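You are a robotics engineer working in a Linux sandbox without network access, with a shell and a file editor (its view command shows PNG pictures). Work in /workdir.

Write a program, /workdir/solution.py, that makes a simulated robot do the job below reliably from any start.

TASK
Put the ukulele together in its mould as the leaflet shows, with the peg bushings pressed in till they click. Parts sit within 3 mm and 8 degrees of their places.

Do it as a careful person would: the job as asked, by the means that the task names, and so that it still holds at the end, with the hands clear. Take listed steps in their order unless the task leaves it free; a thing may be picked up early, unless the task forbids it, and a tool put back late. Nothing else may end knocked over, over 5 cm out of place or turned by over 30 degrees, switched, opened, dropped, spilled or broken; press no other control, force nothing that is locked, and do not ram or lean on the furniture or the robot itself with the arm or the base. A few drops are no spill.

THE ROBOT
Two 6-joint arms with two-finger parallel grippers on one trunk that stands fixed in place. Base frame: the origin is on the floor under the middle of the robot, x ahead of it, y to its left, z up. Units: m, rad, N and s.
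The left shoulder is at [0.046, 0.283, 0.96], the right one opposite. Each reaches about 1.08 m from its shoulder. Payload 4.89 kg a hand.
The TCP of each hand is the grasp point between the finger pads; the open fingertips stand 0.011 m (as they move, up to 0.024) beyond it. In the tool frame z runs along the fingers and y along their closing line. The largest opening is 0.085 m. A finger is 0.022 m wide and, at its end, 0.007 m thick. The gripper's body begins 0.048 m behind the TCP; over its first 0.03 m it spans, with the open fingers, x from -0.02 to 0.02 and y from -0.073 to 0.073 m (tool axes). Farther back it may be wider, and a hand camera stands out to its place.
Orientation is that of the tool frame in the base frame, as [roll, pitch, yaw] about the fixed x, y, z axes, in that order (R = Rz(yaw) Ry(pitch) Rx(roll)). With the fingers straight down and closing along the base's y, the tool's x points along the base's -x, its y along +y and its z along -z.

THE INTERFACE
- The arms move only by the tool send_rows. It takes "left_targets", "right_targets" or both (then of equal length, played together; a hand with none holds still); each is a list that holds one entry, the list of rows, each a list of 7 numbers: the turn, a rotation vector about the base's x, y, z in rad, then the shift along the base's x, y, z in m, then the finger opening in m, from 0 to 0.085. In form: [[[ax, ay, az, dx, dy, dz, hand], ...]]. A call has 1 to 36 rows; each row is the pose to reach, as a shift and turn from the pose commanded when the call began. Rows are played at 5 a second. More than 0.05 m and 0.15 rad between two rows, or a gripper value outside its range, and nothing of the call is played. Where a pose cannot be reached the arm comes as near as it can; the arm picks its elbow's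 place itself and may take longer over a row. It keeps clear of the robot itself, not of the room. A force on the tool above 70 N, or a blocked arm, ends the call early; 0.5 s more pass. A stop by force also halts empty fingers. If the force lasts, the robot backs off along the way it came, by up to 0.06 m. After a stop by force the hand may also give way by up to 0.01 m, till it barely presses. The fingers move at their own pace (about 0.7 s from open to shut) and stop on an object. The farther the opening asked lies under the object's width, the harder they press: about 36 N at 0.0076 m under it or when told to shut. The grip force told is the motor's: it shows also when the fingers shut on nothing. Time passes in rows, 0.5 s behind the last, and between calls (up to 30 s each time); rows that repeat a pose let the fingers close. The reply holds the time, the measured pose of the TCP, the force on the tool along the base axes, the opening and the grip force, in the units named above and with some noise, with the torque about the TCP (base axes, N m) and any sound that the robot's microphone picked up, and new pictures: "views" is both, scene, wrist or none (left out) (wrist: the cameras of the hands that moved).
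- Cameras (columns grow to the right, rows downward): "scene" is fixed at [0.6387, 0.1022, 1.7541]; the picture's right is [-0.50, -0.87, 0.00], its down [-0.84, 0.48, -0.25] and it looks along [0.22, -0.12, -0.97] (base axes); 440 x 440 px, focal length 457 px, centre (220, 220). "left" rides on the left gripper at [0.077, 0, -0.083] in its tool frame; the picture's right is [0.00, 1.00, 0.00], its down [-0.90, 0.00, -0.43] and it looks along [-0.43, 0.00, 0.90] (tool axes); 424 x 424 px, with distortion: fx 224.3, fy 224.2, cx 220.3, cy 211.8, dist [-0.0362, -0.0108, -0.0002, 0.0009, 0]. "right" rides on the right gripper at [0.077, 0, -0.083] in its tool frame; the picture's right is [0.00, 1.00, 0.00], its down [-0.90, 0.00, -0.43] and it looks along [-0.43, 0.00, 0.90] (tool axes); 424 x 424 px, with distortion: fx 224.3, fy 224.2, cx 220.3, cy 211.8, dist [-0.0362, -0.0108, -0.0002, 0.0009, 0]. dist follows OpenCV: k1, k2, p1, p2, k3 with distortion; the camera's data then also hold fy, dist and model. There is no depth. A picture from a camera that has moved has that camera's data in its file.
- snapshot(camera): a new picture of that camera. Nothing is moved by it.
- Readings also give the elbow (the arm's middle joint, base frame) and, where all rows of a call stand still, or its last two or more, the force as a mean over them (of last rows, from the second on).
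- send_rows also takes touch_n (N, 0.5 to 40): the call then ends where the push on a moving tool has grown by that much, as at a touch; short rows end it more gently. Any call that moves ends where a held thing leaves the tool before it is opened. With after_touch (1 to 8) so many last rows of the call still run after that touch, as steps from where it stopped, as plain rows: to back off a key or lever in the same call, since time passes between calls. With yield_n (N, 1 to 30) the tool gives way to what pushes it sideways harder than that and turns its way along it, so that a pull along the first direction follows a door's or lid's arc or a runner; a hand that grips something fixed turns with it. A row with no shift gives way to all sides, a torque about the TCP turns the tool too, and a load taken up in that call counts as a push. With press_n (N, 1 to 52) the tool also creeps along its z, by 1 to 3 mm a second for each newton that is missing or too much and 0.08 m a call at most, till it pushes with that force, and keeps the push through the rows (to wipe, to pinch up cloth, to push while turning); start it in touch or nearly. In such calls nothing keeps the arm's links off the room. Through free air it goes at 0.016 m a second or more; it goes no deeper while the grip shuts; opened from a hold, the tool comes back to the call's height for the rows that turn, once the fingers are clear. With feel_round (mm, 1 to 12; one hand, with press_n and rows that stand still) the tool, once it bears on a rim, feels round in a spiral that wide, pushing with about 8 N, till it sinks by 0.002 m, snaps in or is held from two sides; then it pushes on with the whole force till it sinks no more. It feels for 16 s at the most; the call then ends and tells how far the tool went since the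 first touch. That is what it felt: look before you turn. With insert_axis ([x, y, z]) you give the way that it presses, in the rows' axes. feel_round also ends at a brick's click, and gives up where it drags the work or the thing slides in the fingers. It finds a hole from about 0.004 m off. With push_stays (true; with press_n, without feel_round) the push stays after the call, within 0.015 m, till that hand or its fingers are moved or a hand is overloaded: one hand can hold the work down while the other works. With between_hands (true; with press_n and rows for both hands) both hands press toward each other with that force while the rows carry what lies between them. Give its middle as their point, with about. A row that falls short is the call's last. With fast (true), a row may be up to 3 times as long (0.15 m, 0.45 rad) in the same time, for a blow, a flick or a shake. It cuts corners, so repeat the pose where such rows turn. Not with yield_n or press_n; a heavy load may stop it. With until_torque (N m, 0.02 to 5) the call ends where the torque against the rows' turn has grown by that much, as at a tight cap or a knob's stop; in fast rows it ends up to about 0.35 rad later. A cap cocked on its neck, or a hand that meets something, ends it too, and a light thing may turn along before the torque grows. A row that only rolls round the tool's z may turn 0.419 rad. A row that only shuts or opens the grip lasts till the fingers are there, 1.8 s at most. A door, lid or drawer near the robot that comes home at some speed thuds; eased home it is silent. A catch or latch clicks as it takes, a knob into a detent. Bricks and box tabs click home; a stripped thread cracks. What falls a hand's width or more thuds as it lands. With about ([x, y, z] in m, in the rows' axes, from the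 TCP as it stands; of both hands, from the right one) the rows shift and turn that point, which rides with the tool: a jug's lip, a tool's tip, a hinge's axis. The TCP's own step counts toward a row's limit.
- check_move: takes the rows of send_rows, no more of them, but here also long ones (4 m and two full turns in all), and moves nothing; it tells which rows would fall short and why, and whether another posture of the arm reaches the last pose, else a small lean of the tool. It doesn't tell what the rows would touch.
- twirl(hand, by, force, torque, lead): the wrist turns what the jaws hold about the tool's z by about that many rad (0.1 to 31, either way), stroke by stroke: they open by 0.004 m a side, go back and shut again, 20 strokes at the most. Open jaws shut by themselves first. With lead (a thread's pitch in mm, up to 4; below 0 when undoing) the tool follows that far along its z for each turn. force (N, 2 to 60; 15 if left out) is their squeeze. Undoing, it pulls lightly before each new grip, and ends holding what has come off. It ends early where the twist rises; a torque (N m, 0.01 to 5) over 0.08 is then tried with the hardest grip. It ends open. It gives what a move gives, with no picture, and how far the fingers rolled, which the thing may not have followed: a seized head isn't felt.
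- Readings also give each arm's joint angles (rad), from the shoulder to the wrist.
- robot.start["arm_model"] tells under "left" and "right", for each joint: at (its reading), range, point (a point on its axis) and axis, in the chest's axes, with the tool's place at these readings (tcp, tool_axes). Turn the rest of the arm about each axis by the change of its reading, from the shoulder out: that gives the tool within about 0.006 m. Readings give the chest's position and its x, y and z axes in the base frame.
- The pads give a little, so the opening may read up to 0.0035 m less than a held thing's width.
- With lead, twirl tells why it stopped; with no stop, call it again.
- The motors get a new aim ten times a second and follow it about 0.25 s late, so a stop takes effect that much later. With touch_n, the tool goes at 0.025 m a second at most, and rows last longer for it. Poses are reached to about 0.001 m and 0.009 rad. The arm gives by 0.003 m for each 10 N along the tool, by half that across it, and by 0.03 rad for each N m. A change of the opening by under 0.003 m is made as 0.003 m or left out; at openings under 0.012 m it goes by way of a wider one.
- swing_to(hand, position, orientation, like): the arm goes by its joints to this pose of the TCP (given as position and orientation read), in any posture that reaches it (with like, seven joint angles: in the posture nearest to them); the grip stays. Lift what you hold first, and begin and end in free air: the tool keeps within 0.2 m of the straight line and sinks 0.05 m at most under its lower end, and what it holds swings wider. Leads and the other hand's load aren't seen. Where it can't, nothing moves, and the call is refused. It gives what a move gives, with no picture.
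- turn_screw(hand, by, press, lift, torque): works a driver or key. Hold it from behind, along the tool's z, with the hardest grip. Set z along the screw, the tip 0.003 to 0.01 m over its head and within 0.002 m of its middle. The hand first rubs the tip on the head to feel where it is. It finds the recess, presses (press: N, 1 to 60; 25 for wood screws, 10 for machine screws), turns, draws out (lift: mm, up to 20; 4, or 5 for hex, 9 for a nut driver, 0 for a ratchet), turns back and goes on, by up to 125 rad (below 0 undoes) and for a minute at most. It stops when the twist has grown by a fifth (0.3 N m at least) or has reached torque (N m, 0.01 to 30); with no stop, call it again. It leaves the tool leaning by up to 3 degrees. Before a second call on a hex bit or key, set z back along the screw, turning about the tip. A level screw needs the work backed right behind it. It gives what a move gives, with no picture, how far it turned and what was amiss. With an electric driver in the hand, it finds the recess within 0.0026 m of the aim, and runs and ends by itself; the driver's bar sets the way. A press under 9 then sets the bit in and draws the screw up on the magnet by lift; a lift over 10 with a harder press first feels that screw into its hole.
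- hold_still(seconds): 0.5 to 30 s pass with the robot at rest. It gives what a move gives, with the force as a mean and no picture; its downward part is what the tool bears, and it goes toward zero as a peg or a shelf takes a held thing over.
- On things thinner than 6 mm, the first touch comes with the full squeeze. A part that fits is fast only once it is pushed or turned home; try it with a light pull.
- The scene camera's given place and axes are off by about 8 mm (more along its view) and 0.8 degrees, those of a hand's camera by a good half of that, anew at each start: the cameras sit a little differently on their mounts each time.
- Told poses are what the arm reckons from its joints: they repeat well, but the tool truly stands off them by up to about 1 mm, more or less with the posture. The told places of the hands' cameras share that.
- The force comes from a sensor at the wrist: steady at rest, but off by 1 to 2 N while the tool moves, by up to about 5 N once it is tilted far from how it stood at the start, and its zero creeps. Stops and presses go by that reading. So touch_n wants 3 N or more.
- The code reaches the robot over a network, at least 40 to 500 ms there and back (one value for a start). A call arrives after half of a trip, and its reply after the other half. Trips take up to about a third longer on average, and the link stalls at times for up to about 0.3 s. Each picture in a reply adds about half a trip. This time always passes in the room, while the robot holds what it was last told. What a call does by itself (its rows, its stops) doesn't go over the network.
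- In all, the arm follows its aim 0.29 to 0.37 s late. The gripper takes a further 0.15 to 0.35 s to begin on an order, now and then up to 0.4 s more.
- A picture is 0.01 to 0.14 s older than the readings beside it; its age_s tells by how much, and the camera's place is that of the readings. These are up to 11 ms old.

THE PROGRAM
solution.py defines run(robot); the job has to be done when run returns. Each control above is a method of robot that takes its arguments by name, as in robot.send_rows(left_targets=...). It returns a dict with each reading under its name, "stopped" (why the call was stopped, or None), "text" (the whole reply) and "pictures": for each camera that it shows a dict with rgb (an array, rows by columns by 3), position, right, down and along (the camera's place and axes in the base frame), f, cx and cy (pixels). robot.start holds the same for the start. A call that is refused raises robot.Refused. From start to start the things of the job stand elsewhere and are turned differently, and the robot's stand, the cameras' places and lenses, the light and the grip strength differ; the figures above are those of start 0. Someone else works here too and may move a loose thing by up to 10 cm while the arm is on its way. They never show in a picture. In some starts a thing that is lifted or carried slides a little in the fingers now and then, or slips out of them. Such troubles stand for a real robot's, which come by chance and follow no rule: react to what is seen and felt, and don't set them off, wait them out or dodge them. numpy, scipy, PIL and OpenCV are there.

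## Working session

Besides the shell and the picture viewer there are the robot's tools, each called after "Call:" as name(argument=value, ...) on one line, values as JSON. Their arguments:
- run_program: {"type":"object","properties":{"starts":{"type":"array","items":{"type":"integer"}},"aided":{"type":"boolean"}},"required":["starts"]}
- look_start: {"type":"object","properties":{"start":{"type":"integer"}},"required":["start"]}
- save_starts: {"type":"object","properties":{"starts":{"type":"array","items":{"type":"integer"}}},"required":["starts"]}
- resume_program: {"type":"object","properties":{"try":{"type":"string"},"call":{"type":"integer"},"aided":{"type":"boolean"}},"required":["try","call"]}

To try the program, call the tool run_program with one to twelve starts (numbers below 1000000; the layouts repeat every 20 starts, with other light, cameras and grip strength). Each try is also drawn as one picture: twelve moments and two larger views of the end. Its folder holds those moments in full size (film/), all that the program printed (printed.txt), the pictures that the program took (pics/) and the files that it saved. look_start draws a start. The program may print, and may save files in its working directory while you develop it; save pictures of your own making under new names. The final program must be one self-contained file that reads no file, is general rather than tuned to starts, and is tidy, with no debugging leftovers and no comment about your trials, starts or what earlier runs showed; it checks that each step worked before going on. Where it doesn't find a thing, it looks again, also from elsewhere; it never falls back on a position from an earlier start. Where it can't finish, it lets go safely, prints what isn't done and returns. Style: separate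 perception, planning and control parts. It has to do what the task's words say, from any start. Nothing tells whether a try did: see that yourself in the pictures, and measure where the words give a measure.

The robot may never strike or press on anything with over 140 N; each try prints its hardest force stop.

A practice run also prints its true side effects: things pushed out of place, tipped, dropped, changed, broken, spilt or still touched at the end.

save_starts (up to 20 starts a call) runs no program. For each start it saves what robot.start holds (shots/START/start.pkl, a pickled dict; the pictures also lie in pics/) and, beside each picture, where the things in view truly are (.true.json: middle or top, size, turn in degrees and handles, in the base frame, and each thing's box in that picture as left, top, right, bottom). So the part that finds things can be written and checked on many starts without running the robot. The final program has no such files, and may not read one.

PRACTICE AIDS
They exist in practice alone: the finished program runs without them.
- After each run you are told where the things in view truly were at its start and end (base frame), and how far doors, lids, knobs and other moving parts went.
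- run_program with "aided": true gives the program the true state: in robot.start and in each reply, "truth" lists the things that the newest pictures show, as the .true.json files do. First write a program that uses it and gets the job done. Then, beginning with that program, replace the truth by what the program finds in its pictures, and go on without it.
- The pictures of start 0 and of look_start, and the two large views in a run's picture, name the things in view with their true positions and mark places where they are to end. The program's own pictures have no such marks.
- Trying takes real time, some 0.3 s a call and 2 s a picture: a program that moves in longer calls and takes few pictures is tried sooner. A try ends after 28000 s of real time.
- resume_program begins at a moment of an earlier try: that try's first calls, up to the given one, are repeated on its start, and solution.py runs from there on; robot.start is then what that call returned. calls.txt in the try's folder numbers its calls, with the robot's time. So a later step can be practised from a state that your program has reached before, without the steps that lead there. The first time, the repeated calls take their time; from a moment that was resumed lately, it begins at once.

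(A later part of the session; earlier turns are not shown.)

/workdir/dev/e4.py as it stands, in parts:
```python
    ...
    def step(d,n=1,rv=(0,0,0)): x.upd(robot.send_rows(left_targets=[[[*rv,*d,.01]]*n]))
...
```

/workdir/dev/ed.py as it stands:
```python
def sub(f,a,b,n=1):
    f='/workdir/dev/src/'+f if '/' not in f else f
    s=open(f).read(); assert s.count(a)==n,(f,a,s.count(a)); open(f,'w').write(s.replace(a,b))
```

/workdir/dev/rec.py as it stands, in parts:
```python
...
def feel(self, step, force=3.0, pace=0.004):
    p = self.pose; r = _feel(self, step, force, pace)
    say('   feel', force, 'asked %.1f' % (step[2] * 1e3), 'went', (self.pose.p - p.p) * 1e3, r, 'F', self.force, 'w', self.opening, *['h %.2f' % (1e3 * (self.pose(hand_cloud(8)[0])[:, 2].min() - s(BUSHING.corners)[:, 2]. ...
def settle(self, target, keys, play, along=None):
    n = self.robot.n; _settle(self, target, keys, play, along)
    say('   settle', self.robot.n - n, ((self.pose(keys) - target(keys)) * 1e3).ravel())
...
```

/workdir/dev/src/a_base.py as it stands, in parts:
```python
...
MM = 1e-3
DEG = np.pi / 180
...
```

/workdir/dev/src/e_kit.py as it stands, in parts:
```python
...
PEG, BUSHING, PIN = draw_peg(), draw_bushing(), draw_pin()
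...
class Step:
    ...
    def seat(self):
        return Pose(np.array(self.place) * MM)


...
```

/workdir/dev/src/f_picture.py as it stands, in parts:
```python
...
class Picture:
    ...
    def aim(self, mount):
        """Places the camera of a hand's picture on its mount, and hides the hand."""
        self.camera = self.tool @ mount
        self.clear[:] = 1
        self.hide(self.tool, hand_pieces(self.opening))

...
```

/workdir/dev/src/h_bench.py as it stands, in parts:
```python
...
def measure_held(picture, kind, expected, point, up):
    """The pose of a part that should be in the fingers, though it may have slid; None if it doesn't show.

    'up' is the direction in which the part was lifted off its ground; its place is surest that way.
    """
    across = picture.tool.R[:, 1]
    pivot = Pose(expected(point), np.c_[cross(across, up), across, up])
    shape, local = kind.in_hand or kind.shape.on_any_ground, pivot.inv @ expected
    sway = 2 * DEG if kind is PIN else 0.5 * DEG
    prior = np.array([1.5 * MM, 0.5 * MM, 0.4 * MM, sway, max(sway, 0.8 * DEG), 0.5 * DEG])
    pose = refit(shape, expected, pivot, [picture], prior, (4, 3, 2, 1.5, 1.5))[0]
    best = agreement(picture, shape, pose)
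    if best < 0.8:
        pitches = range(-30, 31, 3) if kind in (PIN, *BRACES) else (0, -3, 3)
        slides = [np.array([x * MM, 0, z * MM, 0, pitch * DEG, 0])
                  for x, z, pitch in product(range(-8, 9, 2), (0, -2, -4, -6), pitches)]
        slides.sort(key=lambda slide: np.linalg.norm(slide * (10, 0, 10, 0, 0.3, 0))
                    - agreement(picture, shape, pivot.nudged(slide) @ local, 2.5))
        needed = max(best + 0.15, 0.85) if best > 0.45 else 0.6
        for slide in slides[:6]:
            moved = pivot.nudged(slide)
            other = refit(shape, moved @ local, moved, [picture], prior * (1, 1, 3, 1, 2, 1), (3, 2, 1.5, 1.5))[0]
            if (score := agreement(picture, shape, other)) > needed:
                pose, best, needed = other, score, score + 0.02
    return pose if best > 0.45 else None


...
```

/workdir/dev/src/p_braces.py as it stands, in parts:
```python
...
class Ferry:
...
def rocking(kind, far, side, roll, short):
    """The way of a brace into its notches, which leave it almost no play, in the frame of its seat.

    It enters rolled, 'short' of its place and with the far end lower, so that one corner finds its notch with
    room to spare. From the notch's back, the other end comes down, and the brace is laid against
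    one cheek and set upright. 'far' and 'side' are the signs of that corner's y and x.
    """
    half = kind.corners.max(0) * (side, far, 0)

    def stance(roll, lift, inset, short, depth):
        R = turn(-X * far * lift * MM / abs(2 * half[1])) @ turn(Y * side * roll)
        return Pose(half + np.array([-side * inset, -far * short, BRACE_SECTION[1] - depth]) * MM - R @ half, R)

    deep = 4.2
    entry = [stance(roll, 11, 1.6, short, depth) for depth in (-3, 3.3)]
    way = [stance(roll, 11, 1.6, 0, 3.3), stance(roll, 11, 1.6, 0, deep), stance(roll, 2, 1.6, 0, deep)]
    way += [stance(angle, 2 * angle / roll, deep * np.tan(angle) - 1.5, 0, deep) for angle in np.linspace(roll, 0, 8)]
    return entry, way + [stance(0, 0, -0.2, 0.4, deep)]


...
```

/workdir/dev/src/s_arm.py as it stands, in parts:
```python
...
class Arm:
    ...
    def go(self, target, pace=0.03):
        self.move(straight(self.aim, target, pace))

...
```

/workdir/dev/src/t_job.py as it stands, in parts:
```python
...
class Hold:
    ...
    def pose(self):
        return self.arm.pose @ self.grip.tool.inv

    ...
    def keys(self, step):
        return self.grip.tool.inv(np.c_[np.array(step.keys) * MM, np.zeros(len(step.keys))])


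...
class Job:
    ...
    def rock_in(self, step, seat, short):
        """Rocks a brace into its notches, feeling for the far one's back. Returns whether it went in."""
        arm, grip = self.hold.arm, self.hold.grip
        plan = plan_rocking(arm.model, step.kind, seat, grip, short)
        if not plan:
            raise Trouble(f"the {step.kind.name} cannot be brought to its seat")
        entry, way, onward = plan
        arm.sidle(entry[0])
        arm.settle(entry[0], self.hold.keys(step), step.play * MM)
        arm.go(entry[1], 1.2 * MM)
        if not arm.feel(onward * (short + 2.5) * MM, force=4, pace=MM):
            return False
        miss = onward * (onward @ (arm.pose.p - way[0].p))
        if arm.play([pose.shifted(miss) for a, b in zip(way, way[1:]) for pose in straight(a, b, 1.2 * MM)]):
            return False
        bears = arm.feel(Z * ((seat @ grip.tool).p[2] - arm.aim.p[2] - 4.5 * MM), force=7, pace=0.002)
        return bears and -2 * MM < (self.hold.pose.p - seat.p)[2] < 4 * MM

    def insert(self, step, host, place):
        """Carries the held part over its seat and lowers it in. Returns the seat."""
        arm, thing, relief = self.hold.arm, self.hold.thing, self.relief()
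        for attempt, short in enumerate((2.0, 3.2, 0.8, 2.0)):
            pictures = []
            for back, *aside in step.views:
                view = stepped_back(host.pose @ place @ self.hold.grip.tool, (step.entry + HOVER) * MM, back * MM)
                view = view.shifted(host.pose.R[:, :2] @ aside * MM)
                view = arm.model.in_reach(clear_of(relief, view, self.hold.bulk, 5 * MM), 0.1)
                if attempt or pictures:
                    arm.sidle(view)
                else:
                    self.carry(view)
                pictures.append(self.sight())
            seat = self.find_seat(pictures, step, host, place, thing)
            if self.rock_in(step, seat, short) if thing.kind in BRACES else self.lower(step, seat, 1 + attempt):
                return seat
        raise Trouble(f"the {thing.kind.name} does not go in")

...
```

```bash
cd /workdir/dev; python - <<'E'
from ed import sub
sub('t_job.py','''        arm.settle(entry[0], self.hold.keys(step), step.play * MM)
        arm.go(entry[1], 1.2 * MM)
''','''        arm.settle(entry[0], self.hold.keys(step), step.play * MM)
        unloaded = arm.force[2]
        arm.go(entry[1], 1.2 * MM)
''')
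sub('t_job.py','''        bears = arm.feel(Z * ((seat @ grip.tool).p[2] - arm.aim.p[2] - 4.5 * MM), force=7, pace=0.002)
        return bears and -2 * MM < (self.hold.pose.p - seat.p)[2] < 4 * MM''','''        bears = arm.feel(Z * ((seat @ grip.tool).p[2] - arm.aim.p[2] - 4.5 * MM), force=9, pace=0.002)
        return (bears or arm.force[2] > unloaded + 2.5) and (self.hold.pose.p - seat.p)[2] < 1.3 * MM''')
sub('t_job.py','''        for attempt, short in enumerate((2.0, 3.2, 0.8, 2.0)):
''','''        for attempt in range(2 if thing.kind in BRACES else 4):
''')
sub('t_job.py','''self.rock_in(step, seat, short) if''','''self.rock_in(step, seat, 2.2 + attempt) if''')
sub('t_job.py','''(short + 2.5) * MM, force=4''','''(short + 3.5) * MM, force=4''')
sub('p_braces.py','''    deep = 4.2
    entry = [stance(roll, 11, 1.6, short, depth) for depth in (-3, 3.3)]
    way = [stance(roll, 11, 1.6, 0, 3.3), stance(roll, 11, 1.6, 0, deep), stance(roll, 2, 1.6, 0, deep)]
''','''    deep = 4.4
    entry = [stance(roll, 13, 1.6, short, depth) for depth in (-3, deep)]
    way = [stance(roll, lift, 1.6, 0, deep) for lift in (13, 2)]
''')
sub('h_bench.py','''    sway = 2 * DEG if kind is PIN else 0.5 * DEG
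    prior = np.array([1.5 * MM, 0.5 * MM, 0.4 * MM, sway, max(sway, 0.8 * DEG), 0.5 * DEG])
''','''    roll, pitch = (2, 2) if kind is PIN else (0.5, 0.25 if kind in BRACES else 0.8)
    prior = np.array([1.5 * MM, 0.5 * MM, 0.4 * MM, roll * DEG, pitch * DEG, 0.5 * DEG])
''')
sub('h_bench.py','''prior * (1, 1, 3, 1, 2, 1), (3, 2, 1.5, 1.5))[0]''','''loose, (3, 2, 1.5, 1.5))[0]''')
sub('h_bench.py','''        needed = max(best + 0.15, 0.85) if best > 0.45 else 0.6
''','''        needed = max(best + 0.15, 0.85) if best > 0.45 else 0.6
        loose = prior + (0, 0, 0.8 * MM, 0, 1.2 * DEG, 0)
''')
E
cd ../runs; for s in 144 141; do echo == $s; grep -E "shove|ferry|found|relocate|PRINT|feel" 041_start$s/trace.txt | sed -n 1,42p | cut -c1-200; done
```

```text
== 144
   relocate [-0.11  0.27 -0.17 -0.93  0.25  0.13] m0.92 a0.93 n296
  shove short brace [1008.7  115.6  744.8] yaw-182.6 up[0. 0. 1.] lean34 az8 [ 10.21 120.05   0.32] call 27
   feel 3.0 asked -12.0 went [  0.3  -0.1 -10.1] True F [1.1 1.6 2. ] w 0.0
   found 0.98 short brace [1005.1  136.8  745. ] yaw-184.1 up[0. 0. 1.] False TRUTH [([1006.0, 136.0, 746.0], -4.0, 0)] around [1018.74  235.5   744.82] cpu 5 call 38
   relocate [-0.06  0.26 -0.46 -0.26  1.73 -0.66] m0.87 a0.83 n297
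  shove short brace [1005.1  136.6  744.5] yaw-184.1 up[-0.  0.  1.] lean29 az8 [ 12.4  119.72  -0.03] call 43
   feel 3.0 asked -12.0 went [ -0.2   0.1 -12.2] False F [0.7 0.9 1.6] w 0.0
   found 0.93 short brace [1002.1  154.   744.7] yaw-184.0 up[0. 0. 1.] False TRUTH [([1003.0, 153.0, 746.0], -4.0, 0)] around [1018.01  256.45  744.51] cpu 6 call 54
   relocate [-0.1   0.1  -0.13  0.42 -3.37  0.41] m0.87 a0.74 n292
  shove short brace [1002.2  153.9  744.6] yaw-184.0 up[0.01 0.   1.  ] lean22 az-15 [ 10.62 118.1   -0.43] call 59
   feel 3.0 asked -12.0 went [  0.1  -0.1 -12.2] False F [0.8 0.5 1.2] w 0.0
   found 0.54 short brace [1006.6  200.3  745.2] yaw9.1 up[-0.  0.  1.] True TRUTH [([999.0, 199.0, 746.0], 0.0, 0)] around [1012.89  271.78  744.59] cpu 5 call 70
   found 0.54 short brace [1006.   200.7  760.8] yaw8.9 up[-0.06 -0.25  0.97] True TRUTH [([999.0, 199.0, 746.0], 0.0, 0)] around [1012.89  271.78  744.59] cpu 8 call 70
   found 0.50 short brace [1006.4  200.1  745.1] yaw9.5 up[-0. -0.  1.] True TRUTH [([999.0, 199.0, 746.0], 0.0, 0)] around [997.36 200.07 745.14] cpu 4 call 98
   found 0.56 short brace [999.3 201.  762.2] yaw2.1 up[-0.1  -0.3   0.95] True TRUTH [([999.0, 199.0, 746.0], 0.0, 0)] around [997.36 200.07 745.14] cpu 7 call 98
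   found 0.59 short brace [994.7 199.5 750.7] yaw-0.0 up[-0.8  0.  -0.6] True TRUTH [([999.0, 199.0, 746.0], 0.0, 0)] around [997.36 200.07 749.49] cpu 7 call 104
   found 0.54 short brace [999.6 201.4 762. ] yaw2.1 up[-0.1  -0.3   0.95] True TRUTH [([999.0, 199.0, 746.0], 0.0, 0)] around [997.36 200.07 749.49] cpu 11 call 104
   found 0.35 short brace [ 946.4 -245.   757.1] yaw89.9 up[ 0. -0.  1.] True TRUTH [([1065.0, 115.0, 754.0], 0.0, 0)] around [ 959.36 -233.93  812.14] cpu 5 call 111
   found 0.40 short brace [ 962.8 -233.   809.4] yaw-92.2 up[-0.  0.  1.] True TRUTH [([1065.0, 115.0, 754.0], 0.0, 0)] around [ 959.36 -233.93  812.14] cpu 9 call 111
   found 0.34 short brace [ 925.5 -219.1  757.1] yaw84.7 up[-0.  0.  1.] True TRUTH [([1065.0, 115.0, 754.0], 0.0, 0)] around [ 899.36 -241.93  818.84] cpu 5 call 117
   found 0.36 short brace [ 923.4 -219.3  825.7] yaw87.5 up[ 0.09 -0.1   0.99] True TRUTH [([1065.0, 115.0, 754.0], 0.0, 0)] around [ 899.36 -241.93  818.84] cpu 7 call 117
   relocate [-0.3  -0.23  0.68  0.26 -1.6   0.65] m0.63 a0.61 n286
  shove short brace [994.4 199.3 751.4] yaw0.0 up[-0.8  0.  -0.6] lean17 az-30 [ 1.5  71.12 -0.43] call 123
   feel 3.0 asked -12.0 went [ -0.1  -0.4 -11.7] False F [0.8 0.4 0.6] w 0.0
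   found 0.50 short brace [999.4 199.6 756.9] yaw-179.9 up[0. 0. 1.] True TRUTH [([999.0, 199.0, 746.0], 0.0, 0)] around [995.78 270.29 751.4 ] cpu 8 call 134
   found 0.48 short brace [999.4 199.6 756.9] yaw-179.9 up[0. 0. 1.] True TRUTH [([999.0, 199.0, 746.0], 0.0, 0)] around [995.78 270.29 751.4 ] cpu 15 call 134
   found 0.54 short brace [999.4 198.3 756.8] yaw-180.0 up[0. 0. 1.] True TRUTH [([999.0, 199.0, 746.0], 0.0, 0)] around [997.36 200.07 745.14] cpu 6 call 162
   found 0.60 short brace [999.5 201.1 762.5] yaw2.1 up[-0.1  -0.31  0.95] True TRUTH [([999.0, 199.0, 746.0], 0.0, 0)] around [997.36 200.07 745.14] cpu 9 call 162
   found 0.65 short brace [994.5 199.6 750.3] yaw0.0 up[-0.8 -0.  -0.6] True TRUTH [([999.0, 199.0, 746.0], 0.0, 0)] around [997.36 200.07 749.49] cpu 7 call 168
   found 0.53 short brace [999.8 196.1 770.2] yaw-183.6 up[ 0.23 -0.42  0.88] True TRUTH [([999.0, 199.0, 746.0], 0.0, 0)] around [997.36 200.07 749.49] cpu 10 call 168
   found 0.45 short brace [ 961.7 -238.2  808.5] yaw-90.1 up[-1. -0.  0.] True TRUTH [([1065.0, 115.0, 754.0], 0.0, 0)] around [ 959.36 -233.93  812.14] cpu 6 call 175
   found 0.42 short brace [ 958.4 -240.7  809.8] yaw-84.7 up[ 0. -0.  1.] True TRUTH [([1065.0, 115.0, 754.0], 0.0, 0)] around [ 959.36 -233.93  812.14] cpu 9 call 175
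   found 0.41 short brace [ 958.5 -235.4  809.5] yaw90.0 up[0. 0. 1.] True TRUTH [([1065.0, 115.0, 754.0], 0.0, 0)] around [ 959.36 -235.93  816.49] cpu 5 call 181
   found 0.37 short brace [ 961.8 -235.4  809.4] yaw-90.0 up[-0.  0.  1.] True TRUTH [([1065.0, 115.0, 754.0], 0.0, 0)] around [ 959.36 -235.93  816.49] cpu 9 call 181
   relocate [-0.08 -0.55  0.6   4.08 -0.72 -0.55] m0.61 a0.58 n284
  shove short brace [994.4 199.  750.9] yaw-0.0 up[-0.8  0.  -0.6] lean15 az-30 [ 1.16 75.35 -0.36] call 187
   feel 3.0 asked -12.0 went [  0.2   0.  -12.9] False F [1.1 0.  0.6] w 0.0
   found 0.47 short brace [996.2 200.  754.7] yaw-180.0 up[-1.  0.  0.] True TRUTH [([999.0, 199.0, 746.0], 0.0, 0)] around [995.63 274.43 750.92] cpu 8 call 198
   found 0.48 short brace [996.2 199.9 754.6] yaw-180.0 up[-1.  0.  0.] True TRUTH [([999.0, 199.0, 746.0], 0.0, 0)] around [995.63 274.43 750.92] cpu 13 call 198
   found 0.47 short brace [996.1 200.4 754.7] yaw-0.2 up[-1. -0. -0.] True TRUTH [([999.0, 199.0, 746.0], 0.0, 0)] around [997.36 200.07 745.14] cpu 5 call 226
   found 0.50 short brace [991.7 192.7 773.9] yaw-173.6 up[ 0.06 -0.51  0.86] True TRUTH [([999.0, 199.0, 746.0], 0.0, 0)] around [997.36 200.07 745.14] cpu 7 call 226
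   found 0.51 short brace [996.2 200.3 754.7] yaw-0.3 up[-1. -0. -0.] True TRUTH [([999.0, 199.0, 746.0], 0.0, 0)] around [997.36 200.07 749.49] cpu 4 call 232
== 141
   relocate [-0.16 -0.78 -0.12  2.17  2.29 -0.34] m0.85 a0.86 n288
  shove short brace [1022.3  163.3  753.7] yaw-189.1 up[-0.    0.13  0.99] lean29 az8 [ 19.71 113.28   0.08] call 27
   feel 3.0 asked -12.0 went [ -0.1  -0.1 -12.3] False F [ 0.2 -0.4  0.3] w 0.0
   found 1.00 short brace [1022.2  163.7  754. ] yaw-190.5 up[-0.    0.12  0.99] False TRUTH [([1021.0, 164.0, 753.0], -10.0, 7)] around [1042.07  276.16  753.65] cpu 5 call 38
   relocate [-0.   -0.03 -0.69 -0.16  2.15  1.27] m0.83 a0.91 n289
  shove short brace [1022.2  163.8  753.3] yaw-190.4 up[-0.01  0.12  0.99] lean28 az8 [ 22.01 112.79   0.05] call 43
   feel 3.0 asked -12.0 went [  0.1  -0.1 -11.8] False F [-0.2  0.4  1.1] w 0.0
   found 1.04 short brace [1022.1  164.9  753.1] yaw-192.2 up[-0.    0.13  0.99] False TRUTH [([1021.0, 165.0, 753.0], -12.0, 7)] around [1044.69  276.37  753.29] cpu 6 call 54
   relocate [-0.14 -0.9  -0.24 -7.04  2.28  1.6 ] m0.85 a0.86 n288
  shove short brace [1022.4  165.8  752.8] yaw-192.1 up[-0.01  0.12  0.99] lean28 az8 [ 24.55 108.71   0.05] call 59
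   feel 3.0 asked -12.0 went [ -0.1   0.3 -12.7] False F [-0.3  0.2  1.2] w 0.0
   found 1.06 short brace [1022.2  166.3  753.1] yaw-193.4 up[-0.    0.12  0.99] False TRUTH [([1021.0, 167.0, 753.0], -13.0, 7)] around [1046.61  274.56  752.83] cpu 4 call 70
   relocate [ 0.02 -0.72 -0.02  0.28  1.62  0.16] m0.83 a0.82 n289
  shove short brace [1022.3  167.1  753. ] yaw-193.4 up[-0.    0.12  0.99] lean27 az8 [ 26.65 108.12   0.03] call 75
   feel 3.0 asked -12.0 went [ -0.1   0.1 -11.8] False F [-0.4 -0.8  0.7] w 0.0
   found 1.06 short brace [1022.1  167.1  753.2] yaw-194.3 up[0.   0.12 0.99] False TRUTH [([1021.0, 167.0, 753.0], -14.0, 7)] around [1049.04  275.39  753.04] cpu 5 call 86
   relocate [-0.19 -0.62 -0.54 -1.13  2.77  1.06] m0.82 a0.89 n289
  shove short brace [1022.4  167.6  752.6] yaw-194.3 up[-0.    0.11  0.99] lean27 az8 [ 27.01 103.79   0.03] call 91
   feel 3.0 asked -12.0 went [ -0.2   0.3 -12.4] False F [-0.5 -0.5  1.3] w 0.0
   found 0.99 short brace [1015.   170.2  743.8] yaw-11.0 up[-1.   -0.01  0.  ] False TRUTH [([1014.0, 170.0, 743.0], -99.0, 90)] around [1049.54  271.3   752.64] cpu 8 call 102
   relocate [ 0.03  0.26 -0.25  2.5  -0.06  0.75] m0.79 a0.82 n300
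  shove short brace [1015.1  170.4  743.5] yaw-11.0 up[-1. -0.  0.] lean23 az0 [ 7.99 39.27 -0.02] call 107
   feel 3.0 asked -12.0 went [ -0.4  -0.4 -12.3] False F [-0.2  0.3  0.7] w 0.0
   found 1.04 short brace [1017.3  200.3  743.5] yaw-11.7 up[-1. -0. -0.] False TRUTH [([1016.0, 200.0, 743.0], 168.0, 90)] around [1023.2   209.6   743.52] cpu 8 call 118
   relocate [ 0.04  0.72 -0.36  0.16 -0.24 -0.56] m0.77 a0.83 n319
  shove short brace [1017.4  201.   743.1] yaw-11.7 up[-1. -0. -0.] lean19 az-15 [15.08 70.38 -0.08] call 123
   feel 3.0 asked -12.0 went [ -0.1  -0.3 -11. ] False F [-0.7 -0.2  2.8] w 0.0
   found 1.07 short brace [1030.6  252.6  743.3] yaw-12.1 up[-1. -0. -0.] False TRUTH [([1030.0, 253.0, 743.0], 168.0, 90)] around [1032.76  270.86  743.14] cpu 6 call 134
   relocate [-0.    0.46 -0.07  3.84 -0.01  0.  ] m0.81 a0.84 n311
  shove short brace [1030.7  253.   743.2] yaw-12.1 up[-1.  0. -0.] lean21 az8 [ 6.9  32.27  0.  ] call 139
   feel 3.0 asked -12.0 went [  0.2   0.1 -12.2] False F [-0.2  0.2  0.6] w 0.0
   found 1.04 short brace [1032.1  276.3  743.6] yaw-13.2 up[-1. -0. -0.] False TRUTH [([1031.0, 276.0, 743.0], 167.0, 90)] around [1037.52  285.64  743.2 ] cpu 8 call 150
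   relocate [ 0.02  0.18 -0.18  2.05 -0.97  1.25] m0.84 a0.90 n282
  shove short brace [1032.2  276.5  743.5] yaw-13.1 up[-1. -0. -0.] lean21 az-15 [-27.6    6.33  -0.39] call 154
   feel 3.0 asked -12.0 went [ -0.1  -0.1 -11.6] False F [-0.1  0.3  0.6] w 0.0
   found 1.08 short brace [1015.5  278.   743.1] yaw-178.5 up[-1. -0.  0.] False TRUTH [([1015.0, 278.0, 743.0], -178.0, 90)] around [1004.87  283.05  743.46] cpu 9 call 164
   relocate [-0.17 -0.2   0.5   1.64  2.83  0.23] m0.86 a0.89 n284
  shove short brace [1015.7  278.2  743.6] yaw-178.5 up[-1.  0.  0.] lean14 az-15 [-31.93  -1.62  -0.78] call 168
   feel 3.0 asked -12.0 went [  0.3   0.  -11.5] False F [-0.9  0.1  0.5] w 0.0
   found 1.07 short brace [1010.6  280.4  743.1] yaw-143.2 up[-1.    0.    0.01] False TRUTH [([1010.0, 281.0, 743.0], -143.0, 90)] around [984.18 277.15 743.65] cpu 9 call 178
   relocate [ 0.15  0.04 -0.26 -2.75 -0.18  1.18] m0.78 a0.85 n308
  ferry short brace [1010.5  280.3  742.8] yaw-143.1 up[-1.   -0.    0.01] lean40 az-54 roll0 call 182
```

```bash
cd /workdir; ls dev dev/src; wc dev/src/*
```

```text
dev:
b1.py
b10.py
b11.py
b2.py
b3.py
b4.py
b5.py
b6.py
b7.py
b8.py
b9.py
ba.py
build.sh
c1.py
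c10.py
c2.py
c3.py
c4.py
c5.py
c6.py
c7.py
c8.py
c9.py
cal0.pkl
cal1.pkl
cal2.pkl
chain.txt
cs.py
d1.out
d1.py
d1a.out
d1b.out
d2.py
d3.py
e1.py
e2.py
e3.py
e4.py
e5.py
e_.py
ed.py
f1.py
f2.py
f3.py
fc.py
fc1.out
fs.py
g1.pkl
g1.py
g1b.py
g2.pkl
g2.py
k1.py
k2.py
k3.py
k4.py
k5.py
k6.py
kin.py
mock.py
n1.py
n2.py
n3.py
old
ov.py
p1.py
pg.py
q1.py
q2.py
q3.py
rec.py
sh.py
show.py
src
sv.out
sv.py
t1.py
t2.py
t3.py
t4.py
t5.py
tk.py
tr.py
tr.sh
x1.py
x2.py
x3.py
x4.py
x5.py
xlib.py
z1.py
z2.py
z3.py
z4.py
z5.py
z6.py
z7.py
z8.py

dev/src:
a_base.py
c_edges.py
d_hand.py
e_kit.py
f_picture.py
g_search.py
h_bench.py
i_astray.py
m_kinematics.py
n_relief.py
o_grips.py
p_braces.py
s_arm.py
t_job.py
   111    379   3244 dev/src/a_base.py
   178    915   7330 dev/src/c_edges.py
    56    412   2402 dev/src/d_hand.py
   323   2274  16839 dev/src/e_kit.py
   158    928   7588 dev/src/f_picture.py
   138    896   7324 dev/src/g_search.py
   282   1769  14090 dev/src/h_bench.py
   119    849   6308 dev/src/i_astray.py
   103    639   4911 dev/src/m_kinematics.py
   100    677   5271 dev/src/n_relief.py
   335   2389  17858 dev/src/o_grips.py
   141   1081   7047 dev/src/p_braces.py
   154    835   7814 dev/src/s_arm.py
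   533   2553  24191 dev/src/t_job.py
  2731  16596 132217 total
```

```bash
cd /workdir/dev; cat src/p_braces.py; cat x3.py; cat build.sh
```

```text
# The braces lie too far off for a square grip, so they are first brought to the free bench beyond
# the mould's head. This is the place there for a brace's near end, in the mould's frame.
LANDING = Pose.level(np.array([-388, 5, 0]) * MM, np.pi / 2 + 24 * DEG)
SHOVE_GOAL = -330 * MM


def lies_far(bench, thing):
    """Whether it is a brace that lies behind the mould's neck or beyond its head."""
    u, v, _ = bench.mould.inv(thing.middle) / MM
    return thing.kind in BRACES and (u < 0 and v > 30 or u < -295 and v > -20)


@dataclass
class Ferry:
    """A slanted grip on a brace: where the tool takes it and where it sets it down."""
    tool: Pose
    opening: float
    landing: Pose


def plan_ferry(bench, model, brace):
    """The least slanted grip that has a good bite on the brace, or None."""
    relief = bench.relief(without=brace)
    frame, half = lying_frame(brace.kind, brace.pose)
    landed = bench.mould @ LANDING @ Pose(half * (0, -1, 1))
    best, lowest = None, np.inf
    for along, lean in product(np.arange(half[1] - 0.009, 0, -0.008), np.arange(0, 41, 8) * DEG):
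        for roll in np.arange(0, 36) * DEG:
            local, opening, bite = slanted(half, along, lean, roll, -3 * MM)
            if model.reaches(tool := frame @ local, tool.shifted(way_out(tool) * 0.02)):
                break
        else:
            continue
        rise = max(0.0, 1.0 * MM - relief.clearance(tool(hand_cloud(round(opening / MM))[0]), 1))
        local, opening, bite = slanted(half, along, lean, roll, rise - 3 * MM)
        spare = bite / MM - 2 - roll / (8 * DEG)
        cost = roll / (10 * DEG) - min(spare, 3)
        tool, landing = frame @ local, landed @ Pose(R=turn(Y * roll)) @ local
        landing = clear_of(relief, landing, hand_cloud(round(opening / MM))[0], 0.5 * MM)
        if (spare > 0 and cost < lowest and model.reaches(tool, landing.shifted(Z * 0.02))
                and all(overlap(pose, (opening,), relief) <= 0 for pose in (tool, landing))):
            best, lowest = Ferry(tool, opening, landing), cost
    return best


def slanted(half, along, lean, roll, rise):
    """A rolled tool in a brace's lying frame, its opening, and how far the upper pad overlaps the brace.

    The lower pad's tip stands by 'rise' above the brace's underside.
    """
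    gap, rolled = 1.8 * MM, turn(-Y * roll)
    R = rolled @ leaning(-np.pi / 2, lean)
    corner = np.array([-half[0] - gap - min(rise, 0) * np.tan(roll), along, rise - half[2]])
    across, _, bite = (half - corner) @ rolled
    opening = max(across + gap, 0.0125)
    return Pose(corner - R @ [-FINGER_WIDTH / 2, -np.sign(R[0, 1]) * opening / 2, fingertip(opening)], R), opening, bite


def strokes(bench, brace):
    """Ways to move a brace with a fingertip, best first, as (starts, way, length, depths).

    A brace beyond the rack's middle, or past the mould's head, is pulled round by its end. Any other is
    pushed lengthwise from behind or, where there is no room for that, dragged by its top.
    """
    frame, half = lying_frame(brace.kind, brace.pose)
    across, along = unit(frame.R.T[:2] * (1, 1, 0))
    tail = frame(half * (0, -1, 1))
    to_go = bench.mould.inv(tail)[0] - 2 * half[1] - SHOVE_GOAL
    length = np.clip(to_go + 0.01, 0.03, 0.12)
    tops = tail + np.outer(np.arange(0.008, 2 * half[1], 0.012), frame.R[:, 1])
    pull = ([frame(half - Y * 0.008)], -across, 0.032, (4 * MM, 2.5 * MM))
    push = ([tail], along, length, (6.5 * MM, 4 * MM, 2.5 * MM))
    drag = (tops, along, length, (1.5 * MM,))
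    return [pull, push] if to_go < 0.005 else [pull, drag] if bench.mould.inv(frame.p)[1] > 0.09 else [push, drag]


def plan_shove(bench, model, brace):
    """The poses of the longest stroke by which the shut fingers move a brace nearer, or None."""
    relief, own = bench.relief(without=brace), Relief(bench.floor, brace.pieces)
    for starts, way, length, depths in strokes(bench, brace):
        best = []
        for start, depth, spin, azimuth in product(starts, depths, (0, -20, -40), (8, 0, -15, -30, -45)):
            points = start + np.outer(np.arange(0, length, 0.004), way)
            poses = list(takewhile(lambda pose: overlap(pose, (0,), relief, room=2) <= 0,
                                   shoving(model, points, azimuth * DEG, spin * DEG, depth)))
            if len(poses) > len(best) + 2:
                backs = [poses[0].shifted(-way * back) for back in np.arange(0, 12, 0.5) * MM]
                behind = [pose for pose in backs if len(starts) > 1 or own.clearance(pose(hand_cloud(0)[0]), 2) > 0]
                if behind and overlap(behind[0], (0,), relief, room=2) <= 0:
                    best = behind[:1] + poses[1:]
        if len(best) > 5:
            return best
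    return None


def shoving(model, points, azimuth, spin, depth):
    """Tool poses, as steep as the reach allows, whose foremost corner hangs a depth under each point."""
    corners = np.array([(-FINGER_WIDTH / 2, y, fingertip(0)) for y in (-0.007, 0.007)])
    leans = np.arange(10, 50) * DEG
    for point in points:
        for lean in leans:
            R = leaning(azimuth, lean) @ turn(Z * spin)
            pose = Pose(point - R @ corners[np.argmax(corners @ R[1])] - R[:, 2] * depth / R[2, 2], R)
            if model.reaches(pose, pose.shifted(X * 5 * MM)):
                break
        else:
            return
        leans = lean + np.arange(-2, 3) * DEG
        yield pose


def rocking(kind, far, side, roll, short):
    """The way of a brace into its notches, which leave it almost no play, in the frame of its seat.

    It enters rolled, 'short' of its place and with the far end lower, so that one corner finds its notch with
    room to spare. From the notch's back, the other end comes down, and the brace is laid against
    one cheek and set upright. 'far' and 'side' are the signs of that corner's y and x.
    """
    half = kind.corners.max(0) * (side, far, 0)

    def stance(roll, lift, inset, short, depth):
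        R = turn(-X * far * lift * MM / abs(2 * half[1])) @ turn(Y * side * roll)
        return Pose(half + np.array([-side * inset, -far * short, BRACE_SECTION[1] - depth]) * MM - R @ half, R)

    deep = 4.4
    entry = [stance(roll, 13, 1.6, short, depth) for depth in (-3, deep)]
    way = [stance(roll, lift, 1.6, 0, deep) for lift in (13, 2)]
    way += [stance(angle, 2 * angle / roll, deep * np.tan(angle) - 1.5, 0, deep) for angle in np.linspace(roll, 0, 8)]
    return entry, way + [stance(0, 0, -0.2, 0.4, deep)]


def plan_rocking(model, kind, seat, grip, short=2.0):
    """The tool poses by which a brace enters and is rocked in, and the way to its far end; None if out of reach."""
    far = np.sign(ahead(seat @ grip.tool) @ seat.R[:, 1])
    for roll, side in product(np.array([20, 14, 8]) * DEG, (1, -1)):
        entry, way = ([seat @ pose @ grip.tool for pose in poses] for poses in rocking(kind, far, side, roll, short))
        if model.reaches(*entry, *way, reserve=0.1):
            return entry, way, seat.R[:, 1] * far
    return None
STATE = None; FIRST = 0; LAST = 2; DROPS = 0.0; LIMIT = 1000
PATIENCE = 4
import resource
_carry = Job.carry; DROPPED = set(); DICE = []
def carry(self, target):
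    if not DICE: DICE.append(np.random.default_rng(int(self.bench.mould.p[0] * 1e8) % 100000))
    k = STEP[0]
    if k in DROPPED: return _carry(self, target)
    DROPPED.add(k)
    if DICE[0].uniform() >= DROPS * {0: .7, 1: .7, 2: 1.5, 7: 1.5, 12: 1.5, 13: 1.5, 14: 1.5, 15: 1.5}.get(k, .6): return _carry(self, target)
    arm = self.hold.arm; share = DICE[0].choice([0.1, 0.2, DICE[0].uniform(.2, .9), 0.95, 1.0]); move = arm.move
    def cut(poses, rest=1):
        del arm.move
        arm.move(poses[:max(3, int(len(poses) * share))]); at = arm.pose
        arm.holds = False; arm.fingers(arm.opening + 0.008); arm.go(arm.model.in_reach(arm.aim.shifted(Z * 0.03))); arm.fingers(0); arm.held_at = at
        say('  FORCED', share); raise Trouble('the part slipped out of the fingers')
    arm.move = cut
    _carry(self, target)
Job.carry = carry
_print = print
def print(*a):
    say('PRINT', *a)
def run(robot):
    failed = []
    try:
        robot, job = begin(robot, STATE)
        for k, step in list(enumerate(leaflet()))[FIRST:LAST]:
            checkpoint(robot, job, k); say('STEP', k, step.kind.name, 'call', robot.n, 't', robot.t, 'cpu %.0f MB %d' % (time.process_time(), resource.getrusage(0).ru_maxrss // 1024)); STEP[0] = k
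            try:
                job.do(step)
            except Exception as e:
                print('TROUBLE', k, e); failed.append(k)
                if not isinstance(e, Trouble): say('CRASH', traceback.format_exc())
                if job.hold or k in (2, 7, 13) or len(failed) > 2: break
            finally:
                flush('fit%02d' % k)
            if robot.t > LIMIT: break
        job.park(job.arms[job.working])
    except Exception:
        say('CRASH', traceback.format_exc()); _print(traceback.format_exc()[-500:])
    _print('failed', failed)
    robot.save()
#!/bin/bash
# build.sh [experiment.py] : concatenates src into solution.py; an experiment file replaces run()
cd /workdir/dev; if [ -n "$1" ]; then cat src/*.py rec.py "$@"; else cat src/*.py; fi > ../solution.py; python -m py_compile ../solution.py && rm -rf ../__pycache__; wc -l ../solution.py
```

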